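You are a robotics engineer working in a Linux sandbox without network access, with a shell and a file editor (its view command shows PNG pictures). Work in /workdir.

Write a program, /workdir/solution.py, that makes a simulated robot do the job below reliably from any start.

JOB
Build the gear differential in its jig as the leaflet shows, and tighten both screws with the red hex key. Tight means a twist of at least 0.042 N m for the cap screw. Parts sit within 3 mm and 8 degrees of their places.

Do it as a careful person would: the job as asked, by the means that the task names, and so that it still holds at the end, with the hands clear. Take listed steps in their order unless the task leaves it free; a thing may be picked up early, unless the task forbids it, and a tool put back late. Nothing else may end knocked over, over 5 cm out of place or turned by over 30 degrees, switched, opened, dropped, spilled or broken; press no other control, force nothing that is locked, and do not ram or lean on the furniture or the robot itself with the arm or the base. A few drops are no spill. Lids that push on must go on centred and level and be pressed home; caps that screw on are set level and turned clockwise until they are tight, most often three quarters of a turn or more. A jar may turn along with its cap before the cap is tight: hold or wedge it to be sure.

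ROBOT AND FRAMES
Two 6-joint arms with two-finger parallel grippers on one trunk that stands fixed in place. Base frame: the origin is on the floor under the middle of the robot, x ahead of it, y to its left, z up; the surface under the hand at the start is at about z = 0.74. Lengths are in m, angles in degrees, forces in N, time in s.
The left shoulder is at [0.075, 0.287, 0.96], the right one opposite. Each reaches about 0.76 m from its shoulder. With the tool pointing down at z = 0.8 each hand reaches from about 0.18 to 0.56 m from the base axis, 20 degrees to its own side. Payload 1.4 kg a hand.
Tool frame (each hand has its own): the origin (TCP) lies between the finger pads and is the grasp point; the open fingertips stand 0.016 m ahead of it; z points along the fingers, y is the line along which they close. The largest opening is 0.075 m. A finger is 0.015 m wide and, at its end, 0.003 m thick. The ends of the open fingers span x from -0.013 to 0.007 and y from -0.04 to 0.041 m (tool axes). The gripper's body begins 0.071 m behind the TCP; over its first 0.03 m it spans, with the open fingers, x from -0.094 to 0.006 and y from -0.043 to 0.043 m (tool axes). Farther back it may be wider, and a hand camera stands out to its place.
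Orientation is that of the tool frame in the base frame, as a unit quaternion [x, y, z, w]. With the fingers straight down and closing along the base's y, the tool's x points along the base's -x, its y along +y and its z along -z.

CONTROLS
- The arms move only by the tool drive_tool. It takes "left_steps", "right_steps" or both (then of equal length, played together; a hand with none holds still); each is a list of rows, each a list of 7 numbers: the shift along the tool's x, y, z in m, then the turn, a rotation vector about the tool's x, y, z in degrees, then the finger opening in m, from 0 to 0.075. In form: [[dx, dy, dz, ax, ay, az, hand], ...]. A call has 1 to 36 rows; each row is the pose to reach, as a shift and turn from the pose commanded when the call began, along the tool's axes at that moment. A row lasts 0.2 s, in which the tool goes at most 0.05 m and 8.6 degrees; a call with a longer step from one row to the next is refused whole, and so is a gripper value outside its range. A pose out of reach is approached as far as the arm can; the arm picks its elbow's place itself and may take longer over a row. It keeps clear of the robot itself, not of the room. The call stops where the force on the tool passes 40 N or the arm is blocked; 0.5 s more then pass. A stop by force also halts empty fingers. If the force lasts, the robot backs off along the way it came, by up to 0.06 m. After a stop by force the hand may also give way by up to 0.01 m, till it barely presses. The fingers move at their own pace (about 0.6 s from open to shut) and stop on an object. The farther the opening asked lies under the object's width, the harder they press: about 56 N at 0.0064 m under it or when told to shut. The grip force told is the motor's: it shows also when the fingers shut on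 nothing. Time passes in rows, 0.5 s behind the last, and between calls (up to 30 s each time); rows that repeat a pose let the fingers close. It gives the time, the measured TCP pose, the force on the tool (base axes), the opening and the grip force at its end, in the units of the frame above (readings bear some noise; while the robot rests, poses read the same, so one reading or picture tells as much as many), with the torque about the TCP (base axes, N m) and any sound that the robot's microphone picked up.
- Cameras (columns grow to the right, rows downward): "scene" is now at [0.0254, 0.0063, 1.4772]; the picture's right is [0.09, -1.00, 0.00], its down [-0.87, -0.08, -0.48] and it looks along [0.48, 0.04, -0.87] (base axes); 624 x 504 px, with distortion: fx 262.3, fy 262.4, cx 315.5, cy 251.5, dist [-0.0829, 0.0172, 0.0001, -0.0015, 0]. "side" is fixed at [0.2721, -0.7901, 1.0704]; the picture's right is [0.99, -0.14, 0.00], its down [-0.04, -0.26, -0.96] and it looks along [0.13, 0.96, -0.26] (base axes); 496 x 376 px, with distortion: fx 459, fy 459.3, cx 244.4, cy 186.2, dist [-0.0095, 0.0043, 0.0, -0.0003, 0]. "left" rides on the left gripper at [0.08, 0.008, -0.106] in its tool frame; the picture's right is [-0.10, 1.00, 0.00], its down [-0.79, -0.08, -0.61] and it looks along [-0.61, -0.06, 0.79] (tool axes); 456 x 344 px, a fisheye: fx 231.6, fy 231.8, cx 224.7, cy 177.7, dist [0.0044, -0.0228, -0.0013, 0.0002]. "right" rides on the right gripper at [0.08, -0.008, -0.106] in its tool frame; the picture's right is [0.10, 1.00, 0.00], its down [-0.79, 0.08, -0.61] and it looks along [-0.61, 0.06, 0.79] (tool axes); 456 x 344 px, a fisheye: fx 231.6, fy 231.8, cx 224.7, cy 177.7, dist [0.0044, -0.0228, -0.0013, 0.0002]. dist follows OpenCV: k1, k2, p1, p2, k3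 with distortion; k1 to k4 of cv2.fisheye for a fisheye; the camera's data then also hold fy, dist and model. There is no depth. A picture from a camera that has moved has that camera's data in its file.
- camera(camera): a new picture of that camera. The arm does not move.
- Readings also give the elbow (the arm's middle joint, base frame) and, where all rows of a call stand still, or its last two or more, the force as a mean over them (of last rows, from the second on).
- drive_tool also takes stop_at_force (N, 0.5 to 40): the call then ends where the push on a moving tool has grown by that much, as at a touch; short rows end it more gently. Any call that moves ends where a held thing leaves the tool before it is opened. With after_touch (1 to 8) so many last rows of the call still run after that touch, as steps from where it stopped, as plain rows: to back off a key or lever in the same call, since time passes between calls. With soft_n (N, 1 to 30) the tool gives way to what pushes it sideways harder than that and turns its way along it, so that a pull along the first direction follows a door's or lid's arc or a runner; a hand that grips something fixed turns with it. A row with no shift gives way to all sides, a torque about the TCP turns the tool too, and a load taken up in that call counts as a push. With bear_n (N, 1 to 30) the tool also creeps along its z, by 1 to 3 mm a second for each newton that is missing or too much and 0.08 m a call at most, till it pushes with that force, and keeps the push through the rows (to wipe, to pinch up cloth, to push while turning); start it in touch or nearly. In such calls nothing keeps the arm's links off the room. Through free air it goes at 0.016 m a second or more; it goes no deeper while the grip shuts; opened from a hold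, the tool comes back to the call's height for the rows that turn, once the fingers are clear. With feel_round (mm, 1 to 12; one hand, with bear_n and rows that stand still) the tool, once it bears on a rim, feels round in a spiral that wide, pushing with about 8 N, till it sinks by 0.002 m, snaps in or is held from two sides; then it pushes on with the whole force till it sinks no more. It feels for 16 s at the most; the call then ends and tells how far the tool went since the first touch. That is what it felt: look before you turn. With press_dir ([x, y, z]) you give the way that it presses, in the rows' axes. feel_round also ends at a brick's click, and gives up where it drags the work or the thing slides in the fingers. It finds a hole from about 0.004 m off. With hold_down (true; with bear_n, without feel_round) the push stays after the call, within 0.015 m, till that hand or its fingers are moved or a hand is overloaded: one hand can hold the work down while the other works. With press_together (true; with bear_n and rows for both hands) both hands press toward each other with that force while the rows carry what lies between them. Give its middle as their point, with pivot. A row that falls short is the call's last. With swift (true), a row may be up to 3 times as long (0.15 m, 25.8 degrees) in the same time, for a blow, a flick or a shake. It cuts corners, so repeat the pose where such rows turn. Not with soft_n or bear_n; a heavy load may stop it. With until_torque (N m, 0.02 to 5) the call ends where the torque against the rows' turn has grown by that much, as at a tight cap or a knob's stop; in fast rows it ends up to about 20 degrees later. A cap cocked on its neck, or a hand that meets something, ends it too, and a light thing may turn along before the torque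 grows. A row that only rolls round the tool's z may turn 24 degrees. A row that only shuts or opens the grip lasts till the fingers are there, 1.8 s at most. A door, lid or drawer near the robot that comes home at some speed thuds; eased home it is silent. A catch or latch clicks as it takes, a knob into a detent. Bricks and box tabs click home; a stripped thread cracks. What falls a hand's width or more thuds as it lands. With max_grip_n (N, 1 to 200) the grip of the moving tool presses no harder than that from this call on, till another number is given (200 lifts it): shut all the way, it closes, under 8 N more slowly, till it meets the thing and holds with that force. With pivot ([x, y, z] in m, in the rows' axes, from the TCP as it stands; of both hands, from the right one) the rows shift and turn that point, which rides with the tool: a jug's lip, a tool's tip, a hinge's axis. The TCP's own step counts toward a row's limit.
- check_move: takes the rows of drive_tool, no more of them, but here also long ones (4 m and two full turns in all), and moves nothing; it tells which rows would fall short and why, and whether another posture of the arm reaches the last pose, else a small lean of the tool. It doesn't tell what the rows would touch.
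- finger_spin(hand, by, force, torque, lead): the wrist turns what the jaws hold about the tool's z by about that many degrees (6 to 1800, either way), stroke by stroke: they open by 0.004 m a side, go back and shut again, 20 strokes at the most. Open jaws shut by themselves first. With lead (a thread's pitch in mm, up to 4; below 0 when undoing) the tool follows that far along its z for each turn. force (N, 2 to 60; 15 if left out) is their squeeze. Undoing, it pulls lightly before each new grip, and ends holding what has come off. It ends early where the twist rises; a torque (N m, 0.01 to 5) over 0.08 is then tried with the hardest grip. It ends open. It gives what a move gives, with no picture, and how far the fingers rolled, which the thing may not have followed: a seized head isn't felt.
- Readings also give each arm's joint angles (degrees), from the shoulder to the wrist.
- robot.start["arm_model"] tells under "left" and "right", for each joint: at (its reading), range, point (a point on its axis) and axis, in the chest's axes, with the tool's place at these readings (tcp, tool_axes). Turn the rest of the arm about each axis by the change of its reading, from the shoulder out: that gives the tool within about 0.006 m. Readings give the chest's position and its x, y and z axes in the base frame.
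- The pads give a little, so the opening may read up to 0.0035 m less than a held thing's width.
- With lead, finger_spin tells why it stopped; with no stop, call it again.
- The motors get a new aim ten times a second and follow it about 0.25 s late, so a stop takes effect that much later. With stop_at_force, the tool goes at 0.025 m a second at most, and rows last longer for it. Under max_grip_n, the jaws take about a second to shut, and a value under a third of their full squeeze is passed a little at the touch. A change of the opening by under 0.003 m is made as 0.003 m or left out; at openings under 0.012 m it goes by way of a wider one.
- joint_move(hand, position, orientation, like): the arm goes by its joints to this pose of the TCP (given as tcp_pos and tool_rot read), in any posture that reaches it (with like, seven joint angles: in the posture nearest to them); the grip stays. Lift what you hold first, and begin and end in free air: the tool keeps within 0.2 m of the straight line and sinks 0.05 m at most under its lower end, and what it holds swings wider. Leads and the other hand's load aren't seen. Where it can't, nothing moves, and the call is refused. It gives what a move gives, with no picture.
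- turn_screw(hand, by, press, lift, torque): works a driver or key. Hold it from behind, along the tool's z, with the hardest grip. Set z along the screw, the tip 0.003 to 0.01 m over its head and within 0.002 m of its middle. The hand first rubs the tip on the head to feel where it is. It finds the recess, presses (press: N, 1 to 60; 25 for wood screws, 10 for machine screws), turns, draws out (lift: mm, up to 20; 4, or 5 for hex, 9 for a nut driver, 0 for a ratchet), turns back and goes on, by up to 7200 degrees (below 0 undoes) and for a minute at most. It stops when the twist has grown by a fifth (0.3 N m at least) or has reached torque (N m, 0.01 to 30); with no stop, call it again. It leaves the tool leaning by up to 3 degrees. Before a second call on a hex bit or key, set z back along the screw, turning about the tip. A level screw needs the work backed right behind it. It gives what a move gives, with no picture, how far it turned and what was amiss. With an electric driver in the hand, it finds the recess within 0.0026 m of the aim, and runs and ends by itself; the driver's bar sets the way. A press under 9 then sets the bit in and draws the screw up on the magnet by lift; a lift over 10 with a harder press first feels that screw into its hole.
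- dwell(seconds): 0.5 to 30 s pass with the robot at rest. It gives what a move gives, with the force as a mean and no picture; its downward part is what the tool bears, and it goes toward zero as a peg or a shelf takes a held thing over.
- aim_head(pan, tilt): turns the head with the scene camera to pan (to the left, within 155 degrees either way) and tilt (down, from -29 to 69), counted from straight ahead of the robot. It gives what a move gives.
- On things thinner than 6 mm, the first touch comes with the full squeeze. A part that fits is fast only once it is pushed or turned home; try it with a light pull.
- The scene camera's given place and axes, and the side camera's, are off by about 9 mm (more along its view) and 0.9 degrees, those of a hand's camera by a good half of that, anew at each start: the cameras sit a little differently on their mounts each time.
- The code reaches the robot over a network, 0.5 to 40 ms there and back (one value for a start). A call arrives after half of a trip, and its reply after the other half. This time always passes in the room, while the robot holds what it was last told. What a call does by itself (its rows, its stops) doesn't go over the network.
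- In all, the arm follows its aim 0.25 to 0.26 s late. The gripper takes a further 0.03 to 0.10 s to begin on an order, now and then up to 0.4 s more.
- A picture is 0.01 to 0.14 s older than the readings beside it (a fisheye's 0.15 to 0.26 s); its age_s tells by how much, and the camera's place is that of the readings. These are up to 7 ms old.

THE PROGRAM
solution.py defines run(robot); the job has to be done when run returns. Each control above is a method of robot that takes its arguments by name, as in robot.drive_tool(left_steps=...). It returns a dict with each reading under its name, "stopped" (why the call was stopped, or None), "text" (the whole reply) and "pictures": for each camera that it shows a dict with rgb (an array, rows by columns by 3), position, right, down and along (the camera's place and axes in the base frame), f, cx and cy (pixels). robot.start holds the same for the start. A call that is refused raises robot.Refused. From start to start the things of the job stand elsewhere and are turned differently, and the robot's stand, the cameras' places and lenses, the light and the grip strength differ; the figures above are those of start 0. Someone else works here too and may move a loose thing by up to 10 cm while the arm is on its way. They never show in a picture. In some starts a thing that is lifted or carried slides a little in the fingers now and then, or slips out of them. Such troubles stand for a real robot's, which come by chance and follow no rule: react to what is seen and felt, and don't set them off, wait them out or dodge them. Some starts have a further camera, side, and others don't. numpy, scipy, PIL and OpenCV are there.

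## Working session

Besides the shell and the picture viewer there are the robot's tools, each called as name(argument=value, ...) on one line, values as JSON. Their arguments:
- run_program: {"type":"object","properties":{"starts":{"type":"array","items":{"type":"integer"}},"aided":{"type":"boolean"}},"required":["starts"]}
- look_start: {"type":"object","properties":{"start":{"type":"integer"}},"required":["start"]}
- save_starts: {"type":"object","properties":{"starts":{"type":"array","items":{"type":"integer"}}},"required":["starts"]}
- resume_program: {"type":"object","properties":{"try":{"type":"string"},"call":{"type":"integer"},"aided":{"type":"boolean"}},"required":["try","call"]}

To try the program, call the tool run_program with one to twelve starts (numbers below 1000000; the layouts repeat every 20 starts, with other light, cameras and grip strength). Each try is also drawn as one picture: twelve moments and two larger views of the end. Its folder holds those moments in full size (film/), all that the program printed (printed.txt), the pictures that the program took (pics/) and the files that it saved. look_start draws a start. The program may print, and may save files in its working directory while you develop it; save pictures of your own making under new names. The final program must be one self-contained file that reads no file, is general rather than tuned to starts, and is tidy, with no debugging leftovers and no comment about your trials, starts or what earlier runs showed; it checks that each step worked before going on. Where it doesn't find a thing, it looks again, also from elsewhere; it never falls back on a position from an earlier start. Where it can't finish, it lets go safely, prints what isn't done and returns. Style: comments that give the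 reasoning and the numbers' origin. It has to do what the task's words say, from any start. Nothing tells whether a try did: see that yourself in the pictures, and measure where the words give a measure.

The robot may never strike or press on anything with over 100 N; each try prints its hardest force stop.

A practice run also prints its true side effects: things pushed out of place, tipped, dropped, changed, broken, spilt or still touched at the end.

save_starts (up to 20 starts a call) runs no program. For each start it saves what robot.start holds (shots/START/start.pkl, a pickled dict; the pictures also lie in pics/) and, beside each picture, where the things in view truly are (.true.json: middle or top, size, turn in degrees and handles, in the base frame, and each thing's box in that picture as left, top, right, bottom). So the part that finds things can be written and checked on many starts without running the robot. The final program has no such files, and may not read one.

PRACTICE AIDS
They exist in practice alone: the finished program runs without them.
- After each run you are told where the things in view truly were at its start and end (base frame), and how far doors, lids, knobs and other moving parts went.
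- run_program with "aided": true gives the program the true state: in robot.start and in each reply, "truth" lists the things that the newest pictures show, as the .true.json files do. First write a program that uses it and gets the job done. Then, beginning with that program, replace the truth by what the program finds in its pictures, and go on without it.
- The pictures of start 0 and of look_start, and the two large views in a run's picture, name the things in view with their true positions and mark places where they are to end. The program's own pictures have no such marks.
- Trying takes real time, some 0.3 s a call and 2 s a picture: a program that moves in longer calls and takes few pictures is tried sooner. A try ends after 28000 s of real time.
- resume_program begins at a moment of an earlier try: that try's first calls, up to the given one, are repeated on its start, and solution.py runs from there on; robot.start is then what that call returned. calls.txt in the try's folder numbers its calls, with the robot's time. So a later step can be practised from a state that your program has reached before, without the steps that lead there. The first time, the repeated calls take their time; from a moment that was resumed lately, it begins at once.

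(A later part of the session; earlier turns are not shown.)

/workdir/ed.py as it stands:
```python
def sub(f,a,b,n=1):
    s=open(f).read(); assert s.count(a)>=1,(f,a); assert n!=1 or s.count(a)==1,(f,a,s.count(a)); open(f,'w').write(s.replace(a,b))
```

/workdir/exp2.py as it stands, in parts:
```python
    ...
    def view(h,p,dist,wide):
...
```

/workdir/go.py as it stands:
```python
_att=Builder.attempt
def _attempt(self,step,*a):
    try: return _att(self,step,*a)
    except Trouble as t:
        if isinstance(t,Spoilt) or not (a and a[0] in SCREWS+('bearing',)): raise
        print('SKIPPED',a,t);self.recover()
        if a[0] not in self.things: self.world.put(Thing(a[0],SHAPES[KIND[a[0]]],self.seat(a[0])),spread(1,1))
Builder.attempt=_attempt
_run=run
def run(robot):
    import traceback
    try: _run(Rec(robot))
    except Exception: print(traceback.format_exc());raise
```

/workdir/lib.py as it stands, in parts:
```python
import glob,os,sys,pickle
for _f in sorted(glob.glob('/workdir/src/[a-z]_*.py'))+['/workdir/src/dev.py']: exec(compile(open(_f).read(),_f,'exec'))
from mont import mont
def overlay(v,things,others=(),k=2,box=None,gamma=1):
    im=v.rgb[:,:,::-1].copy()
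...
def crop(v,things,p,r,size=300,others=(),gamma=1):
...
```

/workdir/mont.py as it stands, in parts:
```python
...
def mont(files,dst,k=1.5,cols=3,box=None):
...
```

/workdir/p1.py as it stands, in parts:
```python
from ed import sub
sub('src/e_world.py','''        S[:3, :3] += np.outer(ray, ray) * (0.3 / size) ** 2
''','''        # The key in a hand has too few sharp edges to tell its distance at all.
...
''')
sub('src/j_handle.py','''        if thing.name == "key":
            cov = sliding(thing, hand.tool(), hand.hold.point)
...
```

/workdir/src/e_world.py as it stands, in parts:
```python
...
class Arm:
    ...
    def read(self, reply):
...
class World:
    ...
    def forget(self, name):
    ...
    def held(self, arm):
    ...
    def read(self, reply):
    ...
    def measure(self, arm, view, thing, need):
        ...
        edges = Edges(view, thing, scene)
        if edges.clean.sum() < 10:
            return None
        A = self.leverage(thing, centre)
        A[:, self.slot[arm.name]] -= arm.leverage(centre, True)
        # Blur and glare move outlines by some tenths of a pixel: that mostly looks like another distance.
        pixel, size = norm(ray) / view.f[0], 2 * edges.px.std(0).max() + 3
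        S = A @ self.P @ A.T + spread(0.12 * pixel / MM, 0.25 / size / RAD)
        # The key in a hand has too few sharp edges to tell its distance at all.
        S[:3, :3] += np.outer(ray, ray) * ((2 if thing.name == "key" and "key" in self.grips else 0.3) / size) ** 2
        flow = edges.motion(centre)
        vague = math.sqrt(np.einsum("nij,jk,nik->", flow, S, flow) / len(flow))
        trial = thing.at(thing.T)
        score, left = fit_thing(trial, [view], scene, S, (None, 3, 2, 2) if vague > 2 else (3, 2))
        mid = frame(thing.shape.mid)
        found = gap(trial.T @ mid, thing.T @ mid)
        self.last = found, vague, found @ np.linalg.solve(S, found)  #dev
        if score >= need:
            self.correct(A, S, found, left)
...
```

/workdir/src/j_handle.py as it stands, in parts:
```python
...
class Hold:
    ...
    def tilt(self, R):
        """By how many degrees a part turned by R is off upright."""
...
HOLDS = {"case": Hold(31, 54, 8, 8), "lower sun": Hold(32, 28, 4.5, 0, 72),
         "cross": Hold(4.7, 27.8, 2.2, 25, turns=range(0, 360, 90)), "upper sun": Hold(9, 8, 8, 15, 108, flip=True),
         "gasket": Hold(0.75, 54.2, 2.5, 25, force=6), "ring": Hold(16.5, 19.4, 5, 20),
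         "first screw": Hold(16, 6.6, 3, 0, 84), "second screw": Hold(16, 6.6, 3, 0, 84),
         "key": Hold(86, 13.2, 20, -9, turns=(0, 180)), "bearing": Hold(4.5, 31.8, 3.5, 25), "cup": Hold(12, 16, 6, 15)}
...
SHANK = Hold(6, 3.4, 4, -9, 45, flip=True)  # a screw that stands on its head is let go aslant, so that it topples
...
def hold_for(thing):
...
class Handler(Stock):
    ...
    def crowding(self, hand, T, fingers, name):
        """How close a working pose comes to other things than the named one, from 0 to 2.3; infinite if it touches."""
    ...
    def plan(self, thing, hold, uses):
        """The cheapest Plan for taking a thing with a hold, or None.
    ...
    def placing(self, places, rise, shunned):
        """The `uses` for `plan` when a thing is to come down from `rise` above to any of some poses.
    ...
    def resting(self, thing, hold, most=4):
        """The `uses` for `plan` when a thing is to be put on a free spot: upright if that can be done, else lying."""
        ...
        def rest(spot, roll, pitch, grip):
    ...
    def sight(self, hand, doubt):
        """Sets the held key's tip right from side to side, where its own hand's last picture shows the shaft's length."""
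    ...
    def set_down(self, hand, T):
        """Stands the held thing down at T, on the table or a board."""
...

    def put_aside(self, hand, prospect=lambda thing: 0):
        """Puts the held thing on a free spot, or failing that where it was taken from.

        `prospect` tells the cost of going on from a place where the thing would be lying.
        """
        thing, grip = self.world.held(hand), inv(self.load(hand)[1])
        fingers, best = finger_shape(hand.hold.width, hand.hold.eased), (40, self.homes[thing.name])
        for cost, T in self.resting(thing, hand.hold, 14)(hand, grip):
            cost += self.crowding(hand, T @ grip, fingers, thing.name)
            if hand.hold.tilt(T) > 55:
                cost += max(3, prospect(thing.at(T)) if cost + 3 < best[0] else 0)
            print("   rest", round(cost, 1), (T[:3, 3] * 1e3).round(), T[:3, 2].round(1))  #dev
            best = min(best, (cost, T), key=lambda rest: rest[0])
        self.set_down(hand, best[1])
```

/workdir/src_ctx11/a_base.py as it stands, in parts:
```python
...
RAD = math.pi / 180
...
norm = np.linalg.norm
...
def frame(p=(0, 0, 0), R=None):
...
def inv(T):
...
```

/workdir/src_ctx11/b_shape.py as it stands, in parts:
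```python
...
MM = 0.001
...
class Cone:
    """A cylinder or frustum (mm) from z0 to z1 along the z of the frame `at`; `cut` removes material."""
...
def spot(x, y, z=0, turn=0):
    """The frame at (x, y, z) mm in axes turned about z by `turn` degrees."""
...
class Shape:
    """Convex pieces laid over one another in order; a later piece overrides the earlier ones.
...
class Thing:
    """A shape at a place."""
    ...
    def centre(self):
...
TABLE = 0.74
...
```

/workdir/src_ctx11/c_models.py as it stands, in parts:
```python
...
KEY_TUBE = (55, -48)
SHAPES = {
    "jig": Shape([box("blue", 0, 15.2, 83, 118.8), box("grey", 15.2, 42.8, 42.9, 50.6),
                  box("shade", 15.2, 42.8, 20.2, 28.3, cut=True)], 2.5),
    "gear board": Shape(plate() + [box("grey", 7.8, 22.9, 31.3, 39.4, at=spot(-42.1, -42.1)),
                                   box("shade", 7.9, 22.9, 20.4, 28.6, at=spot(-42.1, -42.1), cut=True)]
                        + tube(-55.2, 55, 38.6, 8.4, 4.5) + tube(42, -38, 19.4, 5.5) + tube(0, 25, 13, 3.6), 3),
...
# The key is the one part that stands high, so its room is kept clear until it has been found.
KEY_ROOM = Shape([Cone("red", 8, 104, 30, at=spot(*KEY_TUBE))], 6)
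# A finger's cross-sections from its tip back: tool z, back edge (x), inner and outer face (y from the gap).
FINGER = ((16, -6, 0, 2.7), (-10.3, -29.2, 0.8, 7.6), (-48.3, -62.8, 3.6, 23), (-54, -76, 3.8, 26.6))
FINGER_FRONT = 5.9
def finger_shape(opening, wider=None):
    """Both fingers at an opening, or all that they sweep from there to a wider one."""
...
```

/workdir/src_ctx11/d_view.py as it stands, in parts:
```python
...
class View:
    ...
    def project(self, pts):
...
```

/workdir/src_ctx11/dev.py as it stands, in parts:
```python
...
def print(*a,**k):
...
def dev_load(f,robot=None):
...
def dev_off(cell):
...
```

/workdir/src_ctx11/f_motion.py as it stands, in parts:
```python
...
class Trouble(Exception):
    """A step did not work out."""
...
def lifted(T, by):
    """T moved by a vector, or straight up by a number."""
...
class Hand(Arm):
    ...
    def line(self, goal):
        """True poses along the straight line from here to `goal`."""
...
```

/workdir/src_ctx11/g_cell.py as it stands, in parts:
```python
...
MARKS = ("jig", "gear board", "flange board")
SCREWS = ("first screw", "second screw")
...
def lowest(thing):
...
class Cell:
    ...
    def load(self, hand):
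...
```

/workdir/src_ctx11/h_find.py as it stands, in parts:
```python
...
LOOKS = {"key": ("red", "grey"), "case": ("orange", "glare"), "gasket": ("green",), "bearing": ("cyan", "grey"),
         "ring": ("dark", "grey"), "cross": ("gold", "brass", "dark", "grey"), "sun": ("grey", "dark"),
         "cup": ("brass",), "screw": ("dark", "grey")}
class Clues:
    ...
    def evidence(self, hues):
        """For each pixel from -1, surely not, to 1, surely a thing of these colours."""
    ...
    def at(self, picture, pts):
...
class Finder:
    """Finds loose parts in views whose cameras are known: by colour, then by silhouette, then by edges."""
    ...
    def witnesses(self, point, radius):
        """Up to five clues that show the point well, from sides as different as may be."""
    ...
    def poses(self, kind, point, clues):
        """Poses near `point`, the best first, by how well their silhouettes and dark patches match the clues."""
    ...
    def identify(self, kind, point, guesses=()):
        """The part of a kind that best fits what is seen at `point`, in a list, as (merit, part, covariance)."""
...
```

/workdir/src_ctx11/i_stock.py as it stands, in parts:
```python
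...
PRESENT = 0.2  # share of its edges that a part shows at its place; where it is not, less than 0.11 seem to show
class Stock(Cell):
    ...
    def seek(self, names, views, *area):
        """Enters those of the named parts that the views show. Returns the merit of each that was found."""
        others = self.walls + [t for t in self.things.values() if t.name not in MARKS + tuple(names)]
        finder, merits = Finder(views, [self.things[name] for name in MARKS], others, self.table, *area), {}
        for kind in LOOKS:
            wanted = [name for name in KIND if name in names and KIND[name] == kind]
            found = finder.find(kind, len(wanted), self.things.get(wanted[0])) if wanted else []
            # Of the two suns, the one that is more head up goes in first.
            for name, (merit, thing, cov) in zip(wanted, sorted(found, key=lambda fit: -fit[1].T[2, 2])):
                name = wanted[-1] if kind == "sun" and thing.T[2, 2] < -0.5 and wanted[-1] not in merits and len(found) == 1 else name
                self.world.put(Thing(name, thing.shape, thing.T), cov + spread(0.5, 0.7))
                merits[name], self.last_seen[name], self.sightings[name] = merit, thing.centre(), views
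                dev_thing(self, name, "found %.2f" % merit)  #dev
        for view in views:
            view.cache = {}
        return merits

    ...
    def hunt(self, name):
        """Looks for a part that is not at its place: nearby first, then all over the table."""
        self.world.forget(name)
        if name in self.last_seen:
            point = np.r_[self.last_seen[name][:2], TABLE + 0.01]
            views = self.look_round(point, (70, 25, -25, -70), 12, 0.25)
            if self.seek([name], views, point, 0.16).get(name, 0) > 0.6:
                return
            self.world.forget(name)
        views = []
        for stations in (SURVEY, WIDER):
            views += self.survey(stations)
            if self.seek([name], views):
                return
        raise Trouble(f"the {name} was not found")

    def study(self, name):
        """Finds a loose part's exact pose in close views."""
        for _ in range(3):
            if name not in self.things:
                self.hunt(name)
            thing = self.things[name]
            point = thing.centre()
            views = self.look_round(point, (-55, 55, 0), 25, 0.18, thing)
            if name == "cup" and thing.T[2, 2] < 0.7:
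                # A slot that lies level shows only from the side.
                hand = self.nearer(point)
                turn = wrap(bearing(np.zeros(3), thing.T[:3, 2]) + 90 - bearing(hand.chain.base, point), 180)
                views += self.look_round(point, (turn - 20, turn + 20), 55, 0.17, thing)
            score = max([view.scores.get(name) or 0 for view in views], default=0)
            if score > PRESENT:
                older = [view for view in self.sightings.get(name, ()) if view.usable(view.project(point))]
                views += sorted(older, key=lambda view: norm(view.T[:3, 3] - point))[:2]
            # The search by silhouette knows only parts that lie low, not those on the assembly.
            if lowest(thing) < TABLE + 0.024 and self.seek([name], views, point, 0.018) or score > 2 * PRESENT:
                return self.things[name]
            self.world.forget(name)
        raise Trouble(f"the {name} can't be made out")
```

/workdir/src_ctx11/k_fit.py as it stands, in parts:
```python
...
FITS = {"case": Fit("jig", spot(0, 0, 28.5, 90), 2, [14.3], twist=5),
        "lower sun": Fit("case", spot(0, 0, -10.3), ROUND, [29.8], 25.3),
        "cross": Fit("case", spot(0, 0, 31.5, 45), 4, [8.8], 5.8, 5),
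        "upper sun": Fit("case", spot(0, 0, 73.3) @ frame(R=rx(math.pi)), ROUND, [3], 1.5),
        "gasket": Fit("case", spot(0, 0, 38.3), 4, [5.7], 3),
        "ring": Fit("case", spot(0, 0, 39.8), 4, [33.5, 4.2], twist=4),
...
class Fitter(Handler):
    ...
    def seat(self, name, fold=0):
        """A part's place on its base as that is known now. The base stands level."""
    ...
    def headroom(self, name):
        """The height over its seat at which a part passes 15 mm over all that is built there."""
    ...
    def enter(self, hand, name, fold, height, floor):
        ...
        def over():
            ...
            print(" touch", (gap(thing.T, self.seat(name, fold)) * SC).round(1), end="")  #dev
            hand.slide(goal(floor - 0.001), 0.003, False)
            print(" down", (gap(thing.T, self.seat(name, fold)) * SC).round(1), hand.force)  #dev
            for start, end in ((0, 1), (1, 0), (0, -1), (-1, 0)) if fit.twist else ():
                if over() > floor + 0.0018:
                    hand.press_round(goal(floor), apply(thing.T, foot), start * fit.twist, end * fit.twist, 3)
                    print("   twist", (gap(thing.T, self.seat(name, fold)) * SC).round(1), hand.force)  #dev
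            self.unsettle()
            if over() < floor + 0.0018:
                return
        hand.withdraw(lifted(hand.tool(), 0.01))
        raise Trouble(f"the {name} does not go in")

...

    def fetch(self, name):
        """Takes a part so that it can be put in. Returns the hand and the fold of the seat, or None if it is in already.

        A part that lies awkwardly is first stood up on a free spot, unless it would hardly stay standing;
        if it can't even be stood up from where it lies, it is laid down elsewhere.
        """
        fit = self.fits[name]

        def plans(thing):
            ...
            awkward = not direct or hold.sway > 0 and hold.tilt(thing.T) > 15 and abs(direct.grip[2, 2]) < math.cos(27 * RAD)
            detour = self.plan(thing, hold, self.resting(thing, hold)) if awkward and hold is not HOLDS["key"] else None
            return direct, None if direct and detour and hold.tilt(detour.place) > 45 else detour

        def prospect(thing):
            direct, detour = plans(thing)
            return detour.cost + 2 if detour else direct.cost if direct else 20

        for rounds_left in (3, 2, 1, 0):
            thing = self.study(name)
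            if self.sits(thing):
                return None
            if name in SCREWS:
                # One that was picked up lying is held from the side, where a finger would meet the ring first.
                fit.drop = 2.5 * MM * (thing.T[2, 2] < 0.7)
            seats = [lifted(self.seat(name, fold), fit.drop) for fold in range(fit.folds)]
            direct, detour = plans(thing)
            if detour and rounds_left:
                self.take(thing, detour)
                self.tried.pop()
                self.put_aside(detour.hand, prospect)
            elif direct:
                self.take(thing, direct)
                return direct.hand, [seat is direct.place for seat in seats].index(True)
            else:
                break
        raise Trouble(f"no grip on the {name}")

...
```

```bash
cd /workdir && sed -n '/^class Stock/,/def find_furniture/p' src/i_stock.py | cut -c1-170 && cat > p3.py <<'E'
from ed import sub
sub('src/e_world.py','''        # The key in a hand has too few sharp edges to tell its distance at all.
        S[:3, :3] += np.outer(ray, ray) * ((2 if thing.name == "key" and "key" in self.grips else 0.3) / size) ** 2
''','''        # A part in the other hand, high over the marks and half hidden, even looks some 4 mm farther than it is.
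        aloft = self.grips.get(thing.name, [arm])[0] is not arm
        S[:3, :3] += np.outer(ray, ray) * (2 * aloft + 0.3) ** 2 / size ** 2
''')
f='src/i_stock.py'
sub(f,'others = self.walls + [t for t in self.things.values() if t.name not in MARKS + tuple(names)]','others = self.walls + self.decoys + [t for t in self.things.values() if t.name not in MARKS + tuple(names)]')
sub(f,'''        """Finds a loose part's exact pose in close views."""
        for _ in range(3):
            if name not in self.things:
                self.hunt(name)
''','''        """Finds a loose part's exact pose in close views."""
        for tries_left in (3, 2, 1, 0):
            if name not in self.things:
                self.hunt(name)
''')
sub(f,'''            if lowest(thing) < TABLE + 0.024 and self.seek([name], views, point, 0.018) or score > 2 * PRESENT:
                return self.things[name]
            self.world.forget(name)
''','''            merit = self.seek([name], views, point, 0.018).get(name, 0) if lowest(thing) < TABLE + 0.024 else 0
            if name in SCREWS and 0 < merit < 0.85 and tries_left and not self.gullible:
                # Many a dark speck passes for a screw at first sight, so a poor likeness is kept only as a last resort.
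                self.decoys.append(Thing(f"decoy {len(self.decoys)}", DECOY, frame([*point[:2], TABLE])))
            elif merit or score > 2 * PRESENT:
                return self.things[name]
            self.world.forget(name)
''')
sub(f,'''                return
        raise Trouble(f"the {name} was not found")
''','''                return
        self.decoys, self.gullible = [], bool(self.decoys)
        raise Trouble(f"the {name} was not found")
''')
f='src/k_fit.py'
sub(f,'''            if over() < floor + 0.0018:
                return
''','''            # A part that has slid down beside its place is as low as one that went in.
            if over() < floor + 0.0018 and norm((thing.T - self.seat(name))[:2, 3]) < 0.007:
                return
''')
s=open(f).read();a=s.index('    def fetch(self, name):');b=s.index('        for rounds_left in')
sub(f,s[a:b],'''    def seats(self, name):
        return [lifted(self.seat(name, fold), self.fits[name].drop) for fold in range(self.fits[name].folds)]

    def plans(self, thing):
        """The Plan for putting a part straight in, and the one for first putting it down better; either may be None.

        A part that lies awkwardly is first stood up on a free spot, unless it would hardly stay standing;
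        if it can't even be stood up from where it lies, it is laid down elsewhere.
        """
        name, hold = thing.name, hold_for(thing)
        # A dowel that catches the lightly held gasket tips it, unless it lies on the closing line.
        shunned = 0.6 * (name == "gasket") * self.seat(name)[:3, 0]
        uses = self.placing(self.seats(name), self.headroom(name) - self.fits[name].drop, shunned)
        direct = None if hold is SHANK else self.plan(thing, hold, uses)
        awkward = not direct or hold.sway > 0 and hold.tilt(thing.T) > 15 and abs(direct.grip[2, 2]) < math.cos(27 * RAD)
        detour = self.plan(thing, hold, self.resting(thing, hold)) if awkward and hold is not HOLDS["key"] else None
        return direct, None if direct and detour and hold.tilt(detour.place) > 45 else detour

    def prospect(self, thing):
        """The cost of going on from where a part lies."""
        direct, detour = self.plans(thing)
        if detour and detour.hold.tilt(detour.place) < 45:
            return detour.cost + 2
        return direct.cost if direct else 20 if detour else 30

    def put_aside(self, hand):
        """Puts the held thing on a free spot, or back where it was taken from if that is better."""
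        thing, grip = self.world.held(hand), inv(self.load(hand)[1])
        fingers, home = finger_shape(hand.hold.width, hand.hold.eased), self.homes[thing.name]
        rests = [(cost + self.crowding(hand, T @ grip, fingers, thing.name), T) for cost, T in self.resting(thing, hand.hold, 27)(hand, grip)]
        best = 60, home
        for cost, T in sorted(rests + [(9, home)] * (hand.hold.tilt(home) > 55), key=lambda rest: rest[0]):
            if hand.hold.tilt(T) > 55 and cost + 3 < best[0]:
                # Laying a part as it has lain before would go round in circles.
                again = sum(norm((T - old)[:3, 2:] * [0.05, 1]) < 0.035 for old in self.laid)
                cost += max(3, self.prospect(thing.at(T))) + 3 * again
                print("   rest", round(cost, 1), (T[:3, 3] * 1e3).round(), T[:3, 2].round(1))  #dev
            elif hand.hold.tilt(T) > 55:
                continue
            best = min(best, (cost, T), key=lambda rest: rest[0])
        self.laid.append(best[1])
        self.set_down(hand, best[1])

    def fetch(self, name):
        """Takes a part so that it can be put in. Returns the hand and the fold of the seat, or None if it is in already."""
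''')
sub(f,'''                fit.drop = 2.5 * MM * (thing.T[2, 2] < 0.7)
            seats = [lifted(self.seat(name, fold), fit.drop) for fold in range(fit.folds)]
            direct, detour = plans(thing)
''','''                self.fits[name].drop = 2.5 * MM * (thing.T[2, 2] < 0.7)
            direct, detour = self.plans(thing)
''')
sub(f,"self.put_aside(detour.hand, prospect)","self.put_aside(detour.hand)")
sub(f,"return direct.hand, [seat is direct.place for seat in seats].index(True)","return direct.hand, np.argmin([norm(seat - direct.place) for seat in self.seats(name)])")
f='src/j_handle.py'
s=open(f).read();a=s.index('\n    def put_aside(self')
open(f,'w').write(s[:a])
E
python3 p3.py; sed -n '/^class Fitter/,/def headroom/p' src/k_fit.py; grep -n "__init__" -A6 src/h_find.py | sed -n '/table, /,$p' | tail -9 | cut -c1-170; sed -n '/^class Finder/,/def spots/p' src/h_find.py | tail -12 | cut -c1-170
```

```text
class Stock(Cell):
    """Finds the fixtures and the parts, and finds parts again that have been moved or dropped."""

    def __init__(self, robot):
        super().__init__(robot)
        self.table, self.last_seen, self.sightings = None, {}, {}

    def find_furniture(self):
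class Fitter(Handler):
    """Puts the parts in, and checks each."""

    def __init__(self, robot):
        super().__init__(robot)
        self.fits, self.done = copy.deepcopy(FITS), []

    def seat(self, name, fold=0):
        """A part's place on its base as that is known now. The base stands level."""
        fit, base = self.fits[name], self.things[self.fits[name].base]
        T = frame(base.centre(), rz(heading(base.T))) @ frame(-base.shape.mid)
        return T @ fit.at @ frame(R=rz(2 * math.pi * fold / fit.folds))

    def headroom(self, name):
184:    def __init__(self, views, marks, others, table, near=(0.45, 0), reach=0.62):
185-        self.known = marks + others
186-        self.clues = [Clues(view, marks, others, table) for view in views]
187-        x, y = (np.arange(c - reach, c + reach, 0.003) for c in near[:2])
188-        self.floor = np.stack(np.meshgrid(x[(x > 0.1) & (x < 0.78)], y, [TABLE], indexing="ij"), -1)[:, :, 0]
189-        self.open = within(table, self.floor[..., :2], 0.01)
190-
class Finder:
    """Finds loose parts in views whose cameras are known: by colour, then by silhouette, then by edges."""

    def __init__(self, views, marks, others, table, near=(0.45, 0), reach=0.62):
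        self.known = marks + others
        self.clues = [Clues(view, marks, others, table) for view in views]
        x, y = (np.arange(c - reach, c + reach, 0.003) for c in near[:2])
        self.floor = np.stack(np.meshgrid(x[(x > 0.1) & (x < 0.78)], y, [TABLE], indexing="ij"), -1)[:, :, 0]
        self.open = within(table, self.floor[..., :2], 0.01)

    def spots(self, kind, count):
```

```bash
cd /workdir && cat > p4.py <<'E'
from ed import sub
f='src/i_stock.py'
sub(f,'''        self.table, self.last_seen, self.sightings = None, {}, {}
''','''        self.table, self.last_seen, self.sightings = None, {}, {}
        self.decoys, self.gullible = [], False  # what was mistaken for a screw; whether nothing better was found
''')
sub(f,'''            elif merit or score > 2 * PRESENT:
''','''            elif merit or score > 2 * PRESENT:
                self.gullible = False
''')
sub('src/k_fit.py','''        self.fits, self.done = copy.deepcopy(FITS), []
''','''        self.fits, self.done, self.laid = copy.deepcopy(FITS), [], []
''')
s=open('src/c_models.py').read()
sub('src/c_models.py','''KEY_ROOM = Shape([Cone("red", 8, 104, 30, at=spot(*KEY_TUBE))], 6)
''','''KEY_ROOM = Shape([Cone("red", 8, 104, 30, at=spot(*KEY_TUBE))], 6)
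DECOY = Shape([Cone("steel", 0, 20, 9)], 6)  # covers what was mistaken for a screw
''')
E
python3 p4.py; ./build.sh go.py; cat > t54.py <<'E'
import lib
from lib import *
import builtins
G=lib.__dict__
cell=dev_load('runs/039_start146/cp_stock.pkl');cell.robot=type('R',(),{'truth':cell.seen_truth})
G['print']=lambda *a,**k: builtins.print(*a,**k) if 'pose' not in str(a[0]) else None
cell.decoys=[Thing('decoy 0',DECOY,frame([.4229,.170,TABLE]))]
V=cell.sightings['second screw'];cell.world.forget('second screw')
print(len(V),cell.seek(['second screw'],V))
E
python3 t54.py 2>&1 | cut -c1-120 | tail -14; cat mk.sh; sed -n 1,12p mks.py | cut -c1-200
```

```text
   spot screw [592. -65. 746.] 0.35
   spot screw [589. -50. 746.] 0.34
   spot screw [577. -41. 755.] 0.23
   spot screw [553.  19. 755.] 0.16
   spot screw [586. -83. 746.] 0.11
   spot screw [433. 172. 755.] 0.1
   spot screw [424. 184. 769.] 0.1
   spot screw [439. -74. 753.] 0.1
   spot screw [439. 232. 746.] 0.08
24 {}
export OMP_NUM_THREADS=1 OPENBLAS_NUM_THREADS=1
(python3 t26.py $1 > /tmp/m1.txt 2>&1 & python3 t26.py $2 > /tmp/m2.txt 2>&1; wait); python3 mks.py
import re
for l in open('/tmp/m1.txt').readlines()+open('/tmp/m2.txt').readlines():
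    l=l.strip()
    if l.startswith('####'): print('\n'+l[12:],end=': ')
    m=re.search(r'plan (.*?) (left|right).*bend (\d+) (\d+)',l)
    if m and min(int(m[3]),int(m[4]))<32: print('BEND',m[1],m[3],m[4],end='; ')
    if l.startswith('strokes'): print(re.sub(r'np.float64|\.(?=[ \]])','',l[8:]),end='; ')
    if re.search(r'trying|Error|Trouble:|== cup|incomplete|route.* -\d\d\.',l): print(l[:90],end='; ')
```

```bash
cd /workdir && sed -n '/    def identify/,/    def find(self/p' src/h_find.py | cut -c1-165; cat >> t54.py <<'E'
G['print']=builtins.print
others=cell.walls+cell.decoys+[t for t in cell.things.values() if t.name not in MARKS]
F=Finder(V,[cell.things[n] for n in MARKS],others,cell.table)
print('ID');print([(round(m,2),t.centre().round(4)) for m,t,c in F.identify('screw',np.array([.553,.019,.755]))])
print([ (t['centre'],t['tilt'],t['yaw']) for t in cell.seen_truth if 'screw' in t['name']],dev_off(cell)[:3,3])
W=F.witnesses(np.array([.553,.019,.745]),0.01)
mont([crop(c.view,[],np.array([.553,.019,.745]),0.03,200) for c in W],'view/a.png',1,5)
E
python3 t54.py 2>&1 | sed -n '/^ID/,$p' | cut -c1-220 | tail -12
```

```text
    def identify(self, kind, point, guesses=()):
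        """The part of a kind that best fits what is seen at `point`, in a list, as (merit, part, covariance)."""
        clues, fits = self.witnesses(point, SHAPES[kind].hi[1]), []
        if len(clues) < 2:
            return []
        for T in itertools.chain(guesses, itertools.islice(self.poses(kind, point, clues), 8)):
            if len(fits) >= 4 and max(fit[0] for fit in fits) > 0.75:
                break
            thing = Thing(kind, SHAPES[kind], T)
            score, cov = self.refine(thing, [clue.view for clue in clues])
            fits.append((self.merit(thing, score, clues), thing, cov))
        best = max(fits, key=lambda fit: fit[0])[1] if fits else None
        if kind == "screw" and best and abs(best.T[2, 2]) < math.cos(15 * RAD):
            fits += [(self.merit(thing, score, clues), thing, cov)
                     for score, thing, cov in self.lying_screws(best.centre(), [clue.view for clue in clues])]
        if kind == "cup":
            # A lying cup's edges are faint, so it falls short of a standing one's merit by about 0.3.
            thing = Thing(kind, SHAPES[kind], self.lying_cup(point, clues))
            score = agreement([Edges(clue.view, thing, self.known) for clue in clues])
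            fits = [fit for fit in fits if fit[1].T[2, 2] > 0.7]
            fits.append((self.merit(thing, score, clues) + 0.3, thing, spread([0.7, 0.7, 0.2], [0.5, 0.5, 1.5])))
        return sorted(fits, key=lambda fit: -fit[0])[:1]

    def find(self, kind, count, earlier=None):
ID
[]
Traceback (most recent call last):
  File "/workdir/t54.py", line 14, in <module>
    print([ (t['centre'],t['tilt'],t['yaw']) for t in cell.seen_truth if 'screw' in t['name']],dev_off(cell)[:3,3])
                                                                                    ~^^^^^^^^
TypeError: string indices must be integers, not 'str'
```

View /workdir/view/a.png

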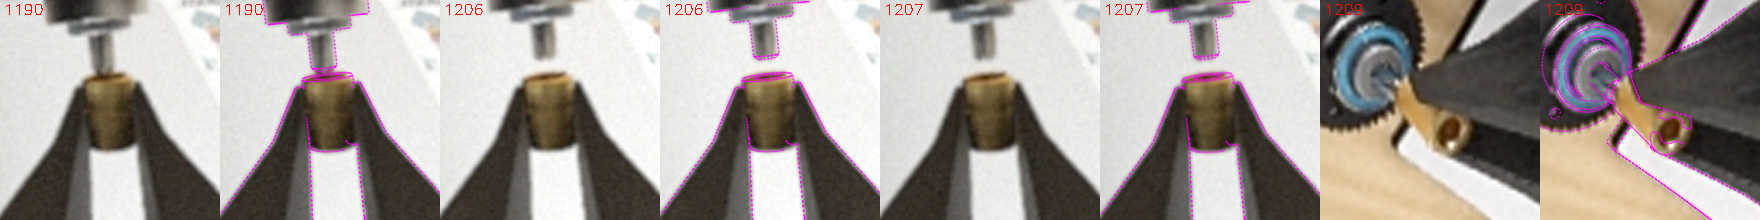

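```bash
cd /workdir && sed -i '/seen_truth if/d' t54.py && cat >> t54.py <<'E'
print(len(W),[(round(norm(c.view.T[:3,3]-[.553,.019,.745]),2)) for c in W],[ (k,v['centre'],v['tilt']) for k,v in cell.seen_truth.items() if 'screw' in str(k)+v['name']], dev_off(cell)[:3,3].round(4))
E
python3 t54.py 2>&1 | sed -n '/^ID/,$p' | cut -c1-320 | tail -4; sed -n '/    def witnesses/,/    def refine/p' src/h_find.py | sed -n '7,60p' | cut -c1-165
```

```text
  File "/workdir/t54.py", line 16, in <module>
    print(len(W),[(round(norm(c.view.T[:3,3]-[.553,.019,.745]),2)) for c in W],[ (k,v['centre'],v['tilt']) for k,v in cell.seen_truth.items() if 'screw' in str(k)+v['name']], dev_off(cell)[:3,3].round(4))
                                                                                                                                                                   ~^^^^^^^^
TypeError: list indices must be integers or slices, not str
            def worth(entry):
                ways = [unit(clue.view.T[:3, 3] - point) for clue in [entry[1]] + chosen]
                return entry[0] * min([1] + [0.3 + 2 * norm(way - ways[0]) for way in ways[1:]])
            best = max(pool, key=worth)
            if worth(best) < 0.2:
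                break
            pool.remove(best)
            chosen.append(best[1])
        return chosen

    def poses(self, kind, point, clues):
        """Poses near `point`, the best first, by how well their silhouettes and dark patches match the clues."""
        shape, turns = SHAPES[kind], attitudes(FOLDS[kind][0], 180 if kind in ("sun", "screw") else 105)
        anchor = shape.skin.mean(0)
        cell = min(0.0032, norm(shape.skin - anchor, axis=1).max() / 11.4)
        grains = np.stack(np.meshgrid(*[np.arange(lo, hi + cell / 2, 0.6 * cell) for lo, hi in zip(shape.lo, shape.hi)]), -1).reshape(-1, 3)
        grains = grains[(np.abs(shape.distance(grains) + 0.5 * cell) < 0.6 * cell) & (norm(grains - anchor, axis=1) < 12.4 * cell)]
        light, grains = tones(shape.colour)[np.abs([p.distance(grains) for p in shape.pieces]).argmin(0), 0], grains - anchor
        reach = math.ceil((0.006 + 0.4 * shape.radius) / cell)
        # Whatever its attitude, a part rests on the table, a board or a stand: 0 to 20 mm up.
        shifts = np.stack(np.meshgrid(*[np.arange(-reach, reach + 1) * cell] * 2, np.arange(0, 0.0201, max(0.002, cell))), -1).reshape(-1, 3)
        rests = np.c_[np.tile(point[:2], (len(turns), 1)), TABLE - (turns[:, 2] @ (shape.skin - anchor).T).min(1)]
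        total, area = np.zeros((len(turns), len(shifts)), np.float32), 0
        for clue in clues:
            eye = clue.view.T[:3, 3]
            ray, axes, span = unit(point - eye), across(point - eye), 3 * reach + 12
            pts = point + cell * (np.stack(np.indices((2 * span + 1,) * 2), -1) - span) @ axes
            seen, bright = clue.at(clue.evidence(LOOKS[kind]), pts), clue.at(clue.tones[..., 0].copy(), pts)
            bright = seen.clip(0) * (bright - (bright * seen.clip(0)).sum() / (seen.clip(0).sum() + 1e-6)).clip(-1, 1)
            windows = np.lib.stride_tricks.sliding_window_view(np.dstack([seen, bright]), (25, 25), (0, 1)).reshape(-1, 1250)
            masks = np.zeros((len(turns), 2, 625), np.float32)
            for mask, R in zip(masks, turns):
                order = np.argsort(-grains @ (ray @ R))
                cells = np.rint(grains[order] @ (axes @ R / cell).T + 12).astype(int) @ [25, 1]
                mask[0, cells], mask[1, cells] = 1, light[order]
                mask[1] -= mask[0] * mask[1].sum() / mask[0].sum()
            weight, seen_as = norm(point - eye) ** -2, np.r_[axes * norm(point - eye) / cell, [ray]]
            offsets = seen_as @ shifts.T
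            for row, rest, match in zip(total, rests, masks.reshape(-1, 1250) @ windows.T):
                places = offsets + (seen_as @ (rest - eye))[:, None]
                u, v = (places[:2] / places[2] + 3 * reach + 0.5).astype(int).clip(0, 6 * reach)
                row += weight * match[u * (6 * reach + 1) + v]
            area += weight * masks[:, 0].sum(1).mean()
        best = total.max(1) / area
        best += 0.25 - max(0.1, best.max())
        while best.max() > 0:
            # Most parts stand level, so that is tried first.
            i = (best + (np.abs(turns[:, 2, 2]) > 0.999) * (best > 0)).argmax()
            yield frame(rests[i] + shifts[total[i].argmax()], turns[i]) @ frame(-anchor)
            ways = turns[:, :, 2] @ turns[i][:, 2]
            best[(np.abs(ways) if kind in REVERSIBLE else ways) > (0.98 if abs(turns[i, 2, 2]) > 0.999 else 0.93)] = 0

    def lying_cup(self, point, clues):
        """The cup's pose if it lies near `point`.
```

View /workdir/view/a.png

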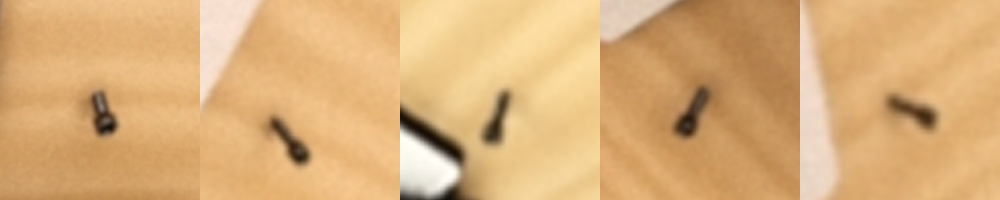

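```bash
cd /workdir && sed -i '$d' t54.py && cat >> t54.py <<'E'
p=np.array([.553,.019,.755])
W=F.witnesses(p,SHAPES['screw'].hi[1]);print(len(W),[round(norm(c.view.T[:3,3]-p),2) for c in W])
ims=[]
for c in W:
    x,y=c.view.project(np.array([.548,.018,.748])).astype(int);e=c.evidence(LOOKS['screw'])[y-14:y+14,x-14:x+14]
    print(e.max().round(2),(e>0).sum(),c.valid[y,x],end='; ');ims.append(cv2.resize(np.dstack([(e*127+127).clip(0,255).astype(np.uint8)]*3),(200,200),interpolation=0))
print()
for q in (p,np.array([.547,.018,.749])):
    print([T[:3,2:].round(3).T.tolist() for T in itertools.islice(F.poses('screw',q,W),2)],[(round(m,2),t.centre().round(4)) for m,t,c in F.identify('screw',q)])
print([(round(m,2),t.centre().round(4)) for m,t,c in F.identify('screw',p,[frame([.547,.018,.74])])])
mont(ims,'view/a.png',1,5)
E
python3 t54.py 2>&1 | sed -n '/^ID/,$p' | grep -v pose | cut -c1-320 | tail -6; sed -n '/^class Clues/,/^class Finder/p' src/h_find.py | sed -n '4,70p' | cut -c1-165 | grep -v '^$' | head -48
```

```text
[]
5 [np.float64(0.17), np.float64(0.25), np.float64(0.28), np.float64(0.23), np.float64(0.35)]
1.0 68 1.0; 0.95 12 1.0; 0.99 28 1.0; 1.0 36 1.0; -0.16 0 1.0; 
[] []
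[] []
[(np.float64(0.7), array([0.554, 0.018, 0.748]))]
    def __init__(self, view, marks, others, table):
        self.view, self.cache, free, eye = view, {}, view.free > 0, view.T[:3, 3]
        self.rays = view.rays(np.stack(np.indices(free.shape)[::-1], -1)).astype(np.float32)
        painted, depth, which = np.zeros(view.rgb.shape, np.float32), np.zeros(free.shape), np.full(free.shape, 99)
        depth[free], painted[free], which[free] = trace(marks + others + view.own, eye, self.rays[free])
        window, bright = np.ones((5, 5)), tones(WOOD) * np.float32([1, 0, 0])
        self.valid = cv2.erode((which < len(marks)).astype(np.float32), window)
        self.tones, due = tones(view.smooth(0.6)) - bright, tones(painted) - bright
        beyond = ~within(table, eye[:2] + depth[..., None] * self.rays[..., :2], 0.015)
        flats = [(np.abs(painted - PAINT[paint]) < 1).all(-1) & ~beyond for paint in ("wood", "white", "blue")]
        # The arm's shadow and the lens's falloff change slowly across the picture, so they are taken out.
        seen = self.tones.copy()
        for flat in flats:
            plain = flat & (self.valid > 0) & (np.abs(self.tones - due) < [0.9, 0.12, 0.25]).all(-1)
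            sums = cv2.GaussianBlur(np.dstack([(self.tones - due) * plain[..., None], plain]).astype(np.float32), (0, 0), 14)
            seen[flat] -= (sums[..., :3] / (sums[..., 3:] + 0.01))[flat]
        # The fixtures' walls may show any grey, the jig's also its blue, and the room any grey or brown.
        rough, low, high = sum(flats) == 0, due.copy(), due.copy()
        low[rough], high[rough] = (-9, -0.03, -0.05), (9, 0.05, 0.1)
        low[rough & (which == 0)], high[beyond] = (-9, -0.6, -0.5), (9, 0.3, 0.6)
        off = seen - seen.clip(cv2.erode(low, window), cv2.dilate(high, window))
        # Wood in a thing's shadow is darker and yellower.
        shade = flats[0] * off[..., 0].clip(-0.9, 0)
        off -= shade[..., None] * np.float32([0.7, -0.04, -0.2])
        self.odd = 1 - np.exp(-((off / [0.22, 0.12, 0.2]) ** 2).sum(-1) ** 2).astype(np.float32)
        tint = off / np.float32([0.25, 0.05, 0.1])
        self.tint = (tint / np.sqrt(1 + (tint ** 2).sum(-1, keepdims=True))).astype(np.float32)
        self.telling = 1 - 0.8 * cv2.dilate(rough.astype(np.float32), window)
    def hide(self, thing):
        mask = np.zeros(self.valid.shape, np.uint8)
        cv2.fillConvexPoly(mask, cv2.convexHull(self.view.project(apply(thing.T, thing.shape.skin)).astype(np.int32)), 1)
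        near = mask > 0
        mask[near] = trace([thing], self.view.T[:3, 3], self.rays[near])[2] >= 0
        self.valid[cv2.dilate(mask, np.ones((7, 7))) > 0] = 0
    def evidence(self, hues):
        """For each pixel from -1, surely not, to 1, surely a thing of these colours."""
        if hues not in self.cache:
            fits = 0
            for low, high in (np.float32(HUES[hue]).T for hue in hues):
                off = (self.tones - self.tones.clip(low, high)) / np.float32([0.2, 0.06, 0.1])
                fits = np.maximum(fits, np.exp(-(off ** 2).sum(-1)))
            self.cache = {hues: self.odd * (1.3 * fits - 0.3) - (1 - self.odd) * (1 - fits + 0.4 * fits * self.telling)}
        return self.valid * self.cache[hues]
    def at(self, picture, pts):
        px = self.view.project(pts).astype(np.float32)
        return cv2.remap(picture, px.reshape(-1, px.shape[-2], 2), None, cv2.INTER_LINEAR).reshape(px.shape[:-1] + picture.shape[2:])
# How many times a kind looks nearly the same in one turn about its axis (0: from all sides), and in how many
# of those it truly is the same.
```

View /workdir/view/a.png

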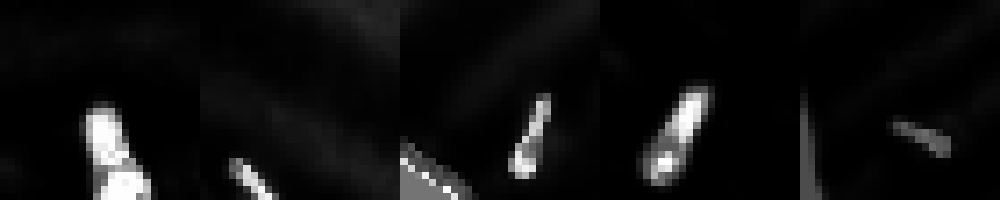

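```bash
cd /workdir && python3 - <<'E'
from ed import sub
sub('src/h_find.py','''        best += 0.25 - max(0.1, best.max())
''','''        # From afar a screw is too thin to match well, so its best poses are tried in any case.
        best += 0.25 - (best.max() if kind == "screw" else max(0.1, best.max()))
''')
E
./build.sh go.py; cat > t54.py <<'E'
import lib
from lib import *
import builtins,time
G=lib.__dict__
G['print']=lambda *a,**k: builtins.print(*a,**k) if 'THING' in str(a[0]) else None
cell=dev_load('runs/039_start146/cp_stock.pkl');cell.robot=type('R',(),{'truth':cell.seen_truth})
V=cell.sightings['second screw']
for dec,vs in (([],V),([Thing('decoy 0',DECOY,frame([.4229,.170,TABLE]))],V),([],V[:len(cell.sightings['ring'])])):
    cell.decoys=dec;cell.world.forget('second screw');t=time.time()
    builtins.print(len(vs),cell.seek(['second screw'],vs),time.time()-t)
E
python3 t54.py 2>&1 | cut -c1-150 | tail -8; bash mk.sh "15 6 4" "19 8 14" 2>&1 | cut -c1-600
```

```text
  THING second screw found 0.74 [422.7 170.3 749.5] tilt 0 yaw -0 | truth [ 122.3 -153.3   -0.5] tilt 0 yaw -79 BAD
24 {'second screw': np.float64(0.7384477290738038)} 10.535603761672974
  THING second screw found 0.70 [544.7  16.6 747.9] tilt 0 yaw -1 | truth [0.3 0.4 1.1] tilt 0 yaw -79
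24 {'second screw': np.float64(0.6991906111373027)} 9.416674613952637
  THING second screw found 0.74 [422.7 170.3 749.5] tilt 0 yaw -0 | truth [ 122.3 -153.3   -0.5] tilt 0 yaw -79 BAD
24 {'second screw': np.float64(0.7384477290738038)} 10.532604694366455

15: [180 180 180 180 180 180] [(3.5), (4.3)] False; raise ValueError("diff requires input that is at least one dimensional"); ValueError: diff requires input that is at least one dimensional; 
6: [120 120 120 120 120 120] [(9.0), (9.6)] False; raise ValueError("diff requires input that is at least one dimensional"); ValueError: diff requires input that is at least one dimensional; 
4: [120 120 120 120  60 120] [(11.8), (9.1)] True; raise ValueError("diff requires input that is at least one dimensional"); ValueError: diff requires input that is at least one dimensional; 
19: [180 180 180 180 180 180] [(5.5), (6.1)] False; raise ValueError("diff requires input that is at least one dimensional"); ValueError: diff requires input that is at least one dimensional; 
8: incomplete 12; 
14: [120 120 120 120  60 120] [(7.5), (8.3)] False; raise ValueError("diff requires input that is at least one dimensional"); ValueError: diff requires input that is at least one dimensional; 
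```

```bash
cd /workdir && grep -n "observe\|watch" t26.py | cut -c1-200 | head -5; grep -n "incomplete" t26.py | cut -c1-200; grep "^plan case\|rest" /tmp/m1.txt | head -8 | cut -c1-150
```

```text
40:    if len(c.things)<14: return builtins.print('incomplete',len(c.things))
plan case left 9.19 [-25.  20. 137.  32.   4. -24.] [-59.  46.  88.  50.  -0.   1.] 0.07 bend 124 74 lean 80 [0. 0. 8.] to [261. -39. 770.] tilt 95
   rest 25.0 [261. -39. 770.] [-0.5  0.9 -0.1]
   rest 26.0 [ 267. -106.  770.] [-0.8 -0.6 -0.1]
   rest 26.5 [327.  46. 770.] [-0.8  0.6 -0.1]
   rest 12.4 [321.  41. 770.] [-0.5  0.9 -0.1]
   rest 13.7 [306.  38. 770.] [ 0.2  1.  -0.1]
   rest 26.7 [332.  60. 770.] [-1.  -0.  -0.1]
   rest 14.3 [293.  46. 770.] [ 0.8  0.6 -0.1]
```

```bash
cd /workdir && grep -n "^G\[\|^[A-Za-z]*\.[a-z_]*=" t26.py | cut -c1-120 | head -8; sed -i 's/^\(def go\|def main\|def one\)/Handler.sight=lambda *a:None\n&/' t26.py; grep -n "Handler.sight" t26.py || { sed -i '0,/^def /s//Handler.sight=lambda *a:None\ndef /' t26.py; grep -n "Handler.sight" t26.py; }; export OMP_NUM_THREADS=1 OPENBLAS_NUM_THREADS=1; (python3 t27.py 6 short > /tmp/r1.txt 2>&1 & python3 t26.py 15 19 4 > /tmp/m1.txt 2>&1; wait); : > /tmp/m2.txt; python3 mks.py | cut -c1-300; grep "^plan case\|^plan cup" /tmp/m1.txt | sed -E 's/\[[^]]*\] \[[^]]*\] 0\.0[0-9]+ bend [0-9]+ [0-9]+//' | cut -c1-100; grep "sight\|observed\|Error\|trying\|creep\|===" /tmp/r1.txt | cut -c1-130 | head -20; tail -3 /tmp/r1.txt | cut -c1-200
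```

```text
38:Handler.sight=lambda *a:None

15: [180 180 180 180 180 180] [(3.5), (4.3)] False; == cup calls 411 pics 210 t 952 cpu 51; 
19: [180 180 180 180 180 180] [(5.5), (6.1)] False; == cup calls 422 pics 212 t 952 cpu 86; 
4: [120 120 120 120  60 120] [(11.8), (9.1)] True; == cup calls 412 pics 216 t 937 cpu 115; 
plan case left 9.19  lean 80 [0. 0. 8.] to [261. -39. 770.] tilt 95
plan case left 5.1  lean 45 [ 3.   0.  11.2] to [355. -30. 768.] tilt 0
plan cup left 0.71  lean 0 [-0.  0. 10.] to [355. -30. 829.] tilt 0
plan case left 0.26  lean 0 [0. 0. 8.] to [355.  70. 768.] tilt 0
plan cup right 8.69  lean 40 [ 3.5  0.  14.2] to [ 490. -160.  740.] tilt 0
plan cup right 1.14  lean 0 [-0. -0. 10.] to [355.  70. 829.] tilt 0
plan case right 3.29  lean 35 [0. 0. 8.] to [250. -40. 740.] tilt 0
plan case right 1.17  lean 15 [-0. -0.  8.] to [505. -30. 768.] tilt 0
plan cup left 7.76  lean 80 [-3.5 -0.  14.2] to [505. -30. 829.] tilt 0
   sight px 107
   sight -0.10
   observed [ 0.2  0.1  0.3  0.2 -0.2 -0.4] at point [ 0.1 -0.   0.3]
   sight px 107
   sight -0.14
   observed [ 0.2  0.2 -0.1  0.1 -0.2 -0.1] at point [ 0.1  0.1 -0.1]
   creep [ 0.16  0.13 -0.  ] rate -0.07
   creep [-0.02 -0.01  0.  ] rate -0.06
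   creep [ 0.05  0.04 -0.  ] rate -0.08
   creep [ 0.11  0.08 -0.  ] rate -0.13
   creep [ 0.17  0.13 -0.  ] rate -0.20
   inspect 0: 0.99 [-0.2  0.5 -0.3  0.5  0.2  0.1] off [ 0.   0.6 -1. ]
THING key placed [-0.1 -0.1  0.5 -0.5 -0.3 -0.1]
== key back calls 272 pics 139 t 641 cpu 95
```

```bash
cd /workdir && cat exp40.py | cut -c1-170; cat go.py | cut -c1-170
```

```text
ATTEMPTS=4
DROP={}
def _drop(self,name):
    thing=self.things.get(name)
    if name in self.world.grips and DROP.pop(name,0):
        hand=self.world.grips[name][0];T=hand.tool();spot=self.free_spots(name)[1 if name=='key' else 0]
        goal=turned(T,T[:3,3],(bearing(hand.chain.base,spot)-bearing(hand.chain.base,T[:3,3]))*RAD)
        goal=lifted(goal,np.r_[(spot-T[:3,3])[:2],TABLE+.03-lowest(thing)])
        self.travel(hand,goal);print('DEV DROP',name,spot);hand.grip(.035);hand.withdraw(backed(hand.tool(),.04));hand.grip(0);self.watch(hand)
def _steps(self):
    names=['case','gasket','ring','first screw']
    return [(n,self.put_in,n) for n in names]+[('first screw tight',self.tighten,'first screw'),('key drop',lambda:_drop(self,'key')),('key back',self.return_key)]
Builder.steps=_steps
_take=Builder.take
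def _take2(self,thing,plan):
    _take(self,thing,plan)
    if thing.name!='key': _drop(self,thing.name)
Builder.take=_take2
_run=run
def run(robot):
    import traceback,re
    m=re.search(r'start(\d+)',_os.getcwd());n=int(m[1])%20 if m else -1
    if n<0: n=int(round(robot.start['left_tcp_pos'][0]*1e4))%11
    print('layout',n,_os.getcwd())
    if n in(0,2): DROP['first screw']=1
    if n in(3,5): DROP['key']=1
    try: _run(Rec(robot))
    except Exception: print(traceback.format_exc());raise
_put=Rec.put
def _put2(s,name,k,r):
    _put(s,name,k,r)
    if s.t>1350: print('DEV ABORT');raise SystemError('too long')
Rec.put=_put2
_att=Builder.attempt
def _attempt(self,step,*a):
    try: return _att(self,step,*a)
    except Trouble as t:
        if isinstance(t,Spoilt) or not (a and a[0] in SCREWS+('bearing',)): raise
        print('SKIPPED',a,t);self.recover()
        if a[0] not in self.things: self.world.put(Thing(a[0],SHAPES[KIND[a[0]]],self.seat(a[0])),spread(1,1))
Builder.attempt=_attempt
_run=run
def run(robot):
    import traceback
    try: _run(Rec(robot))
    except Exception: print(traceback.format_exc());raise
```

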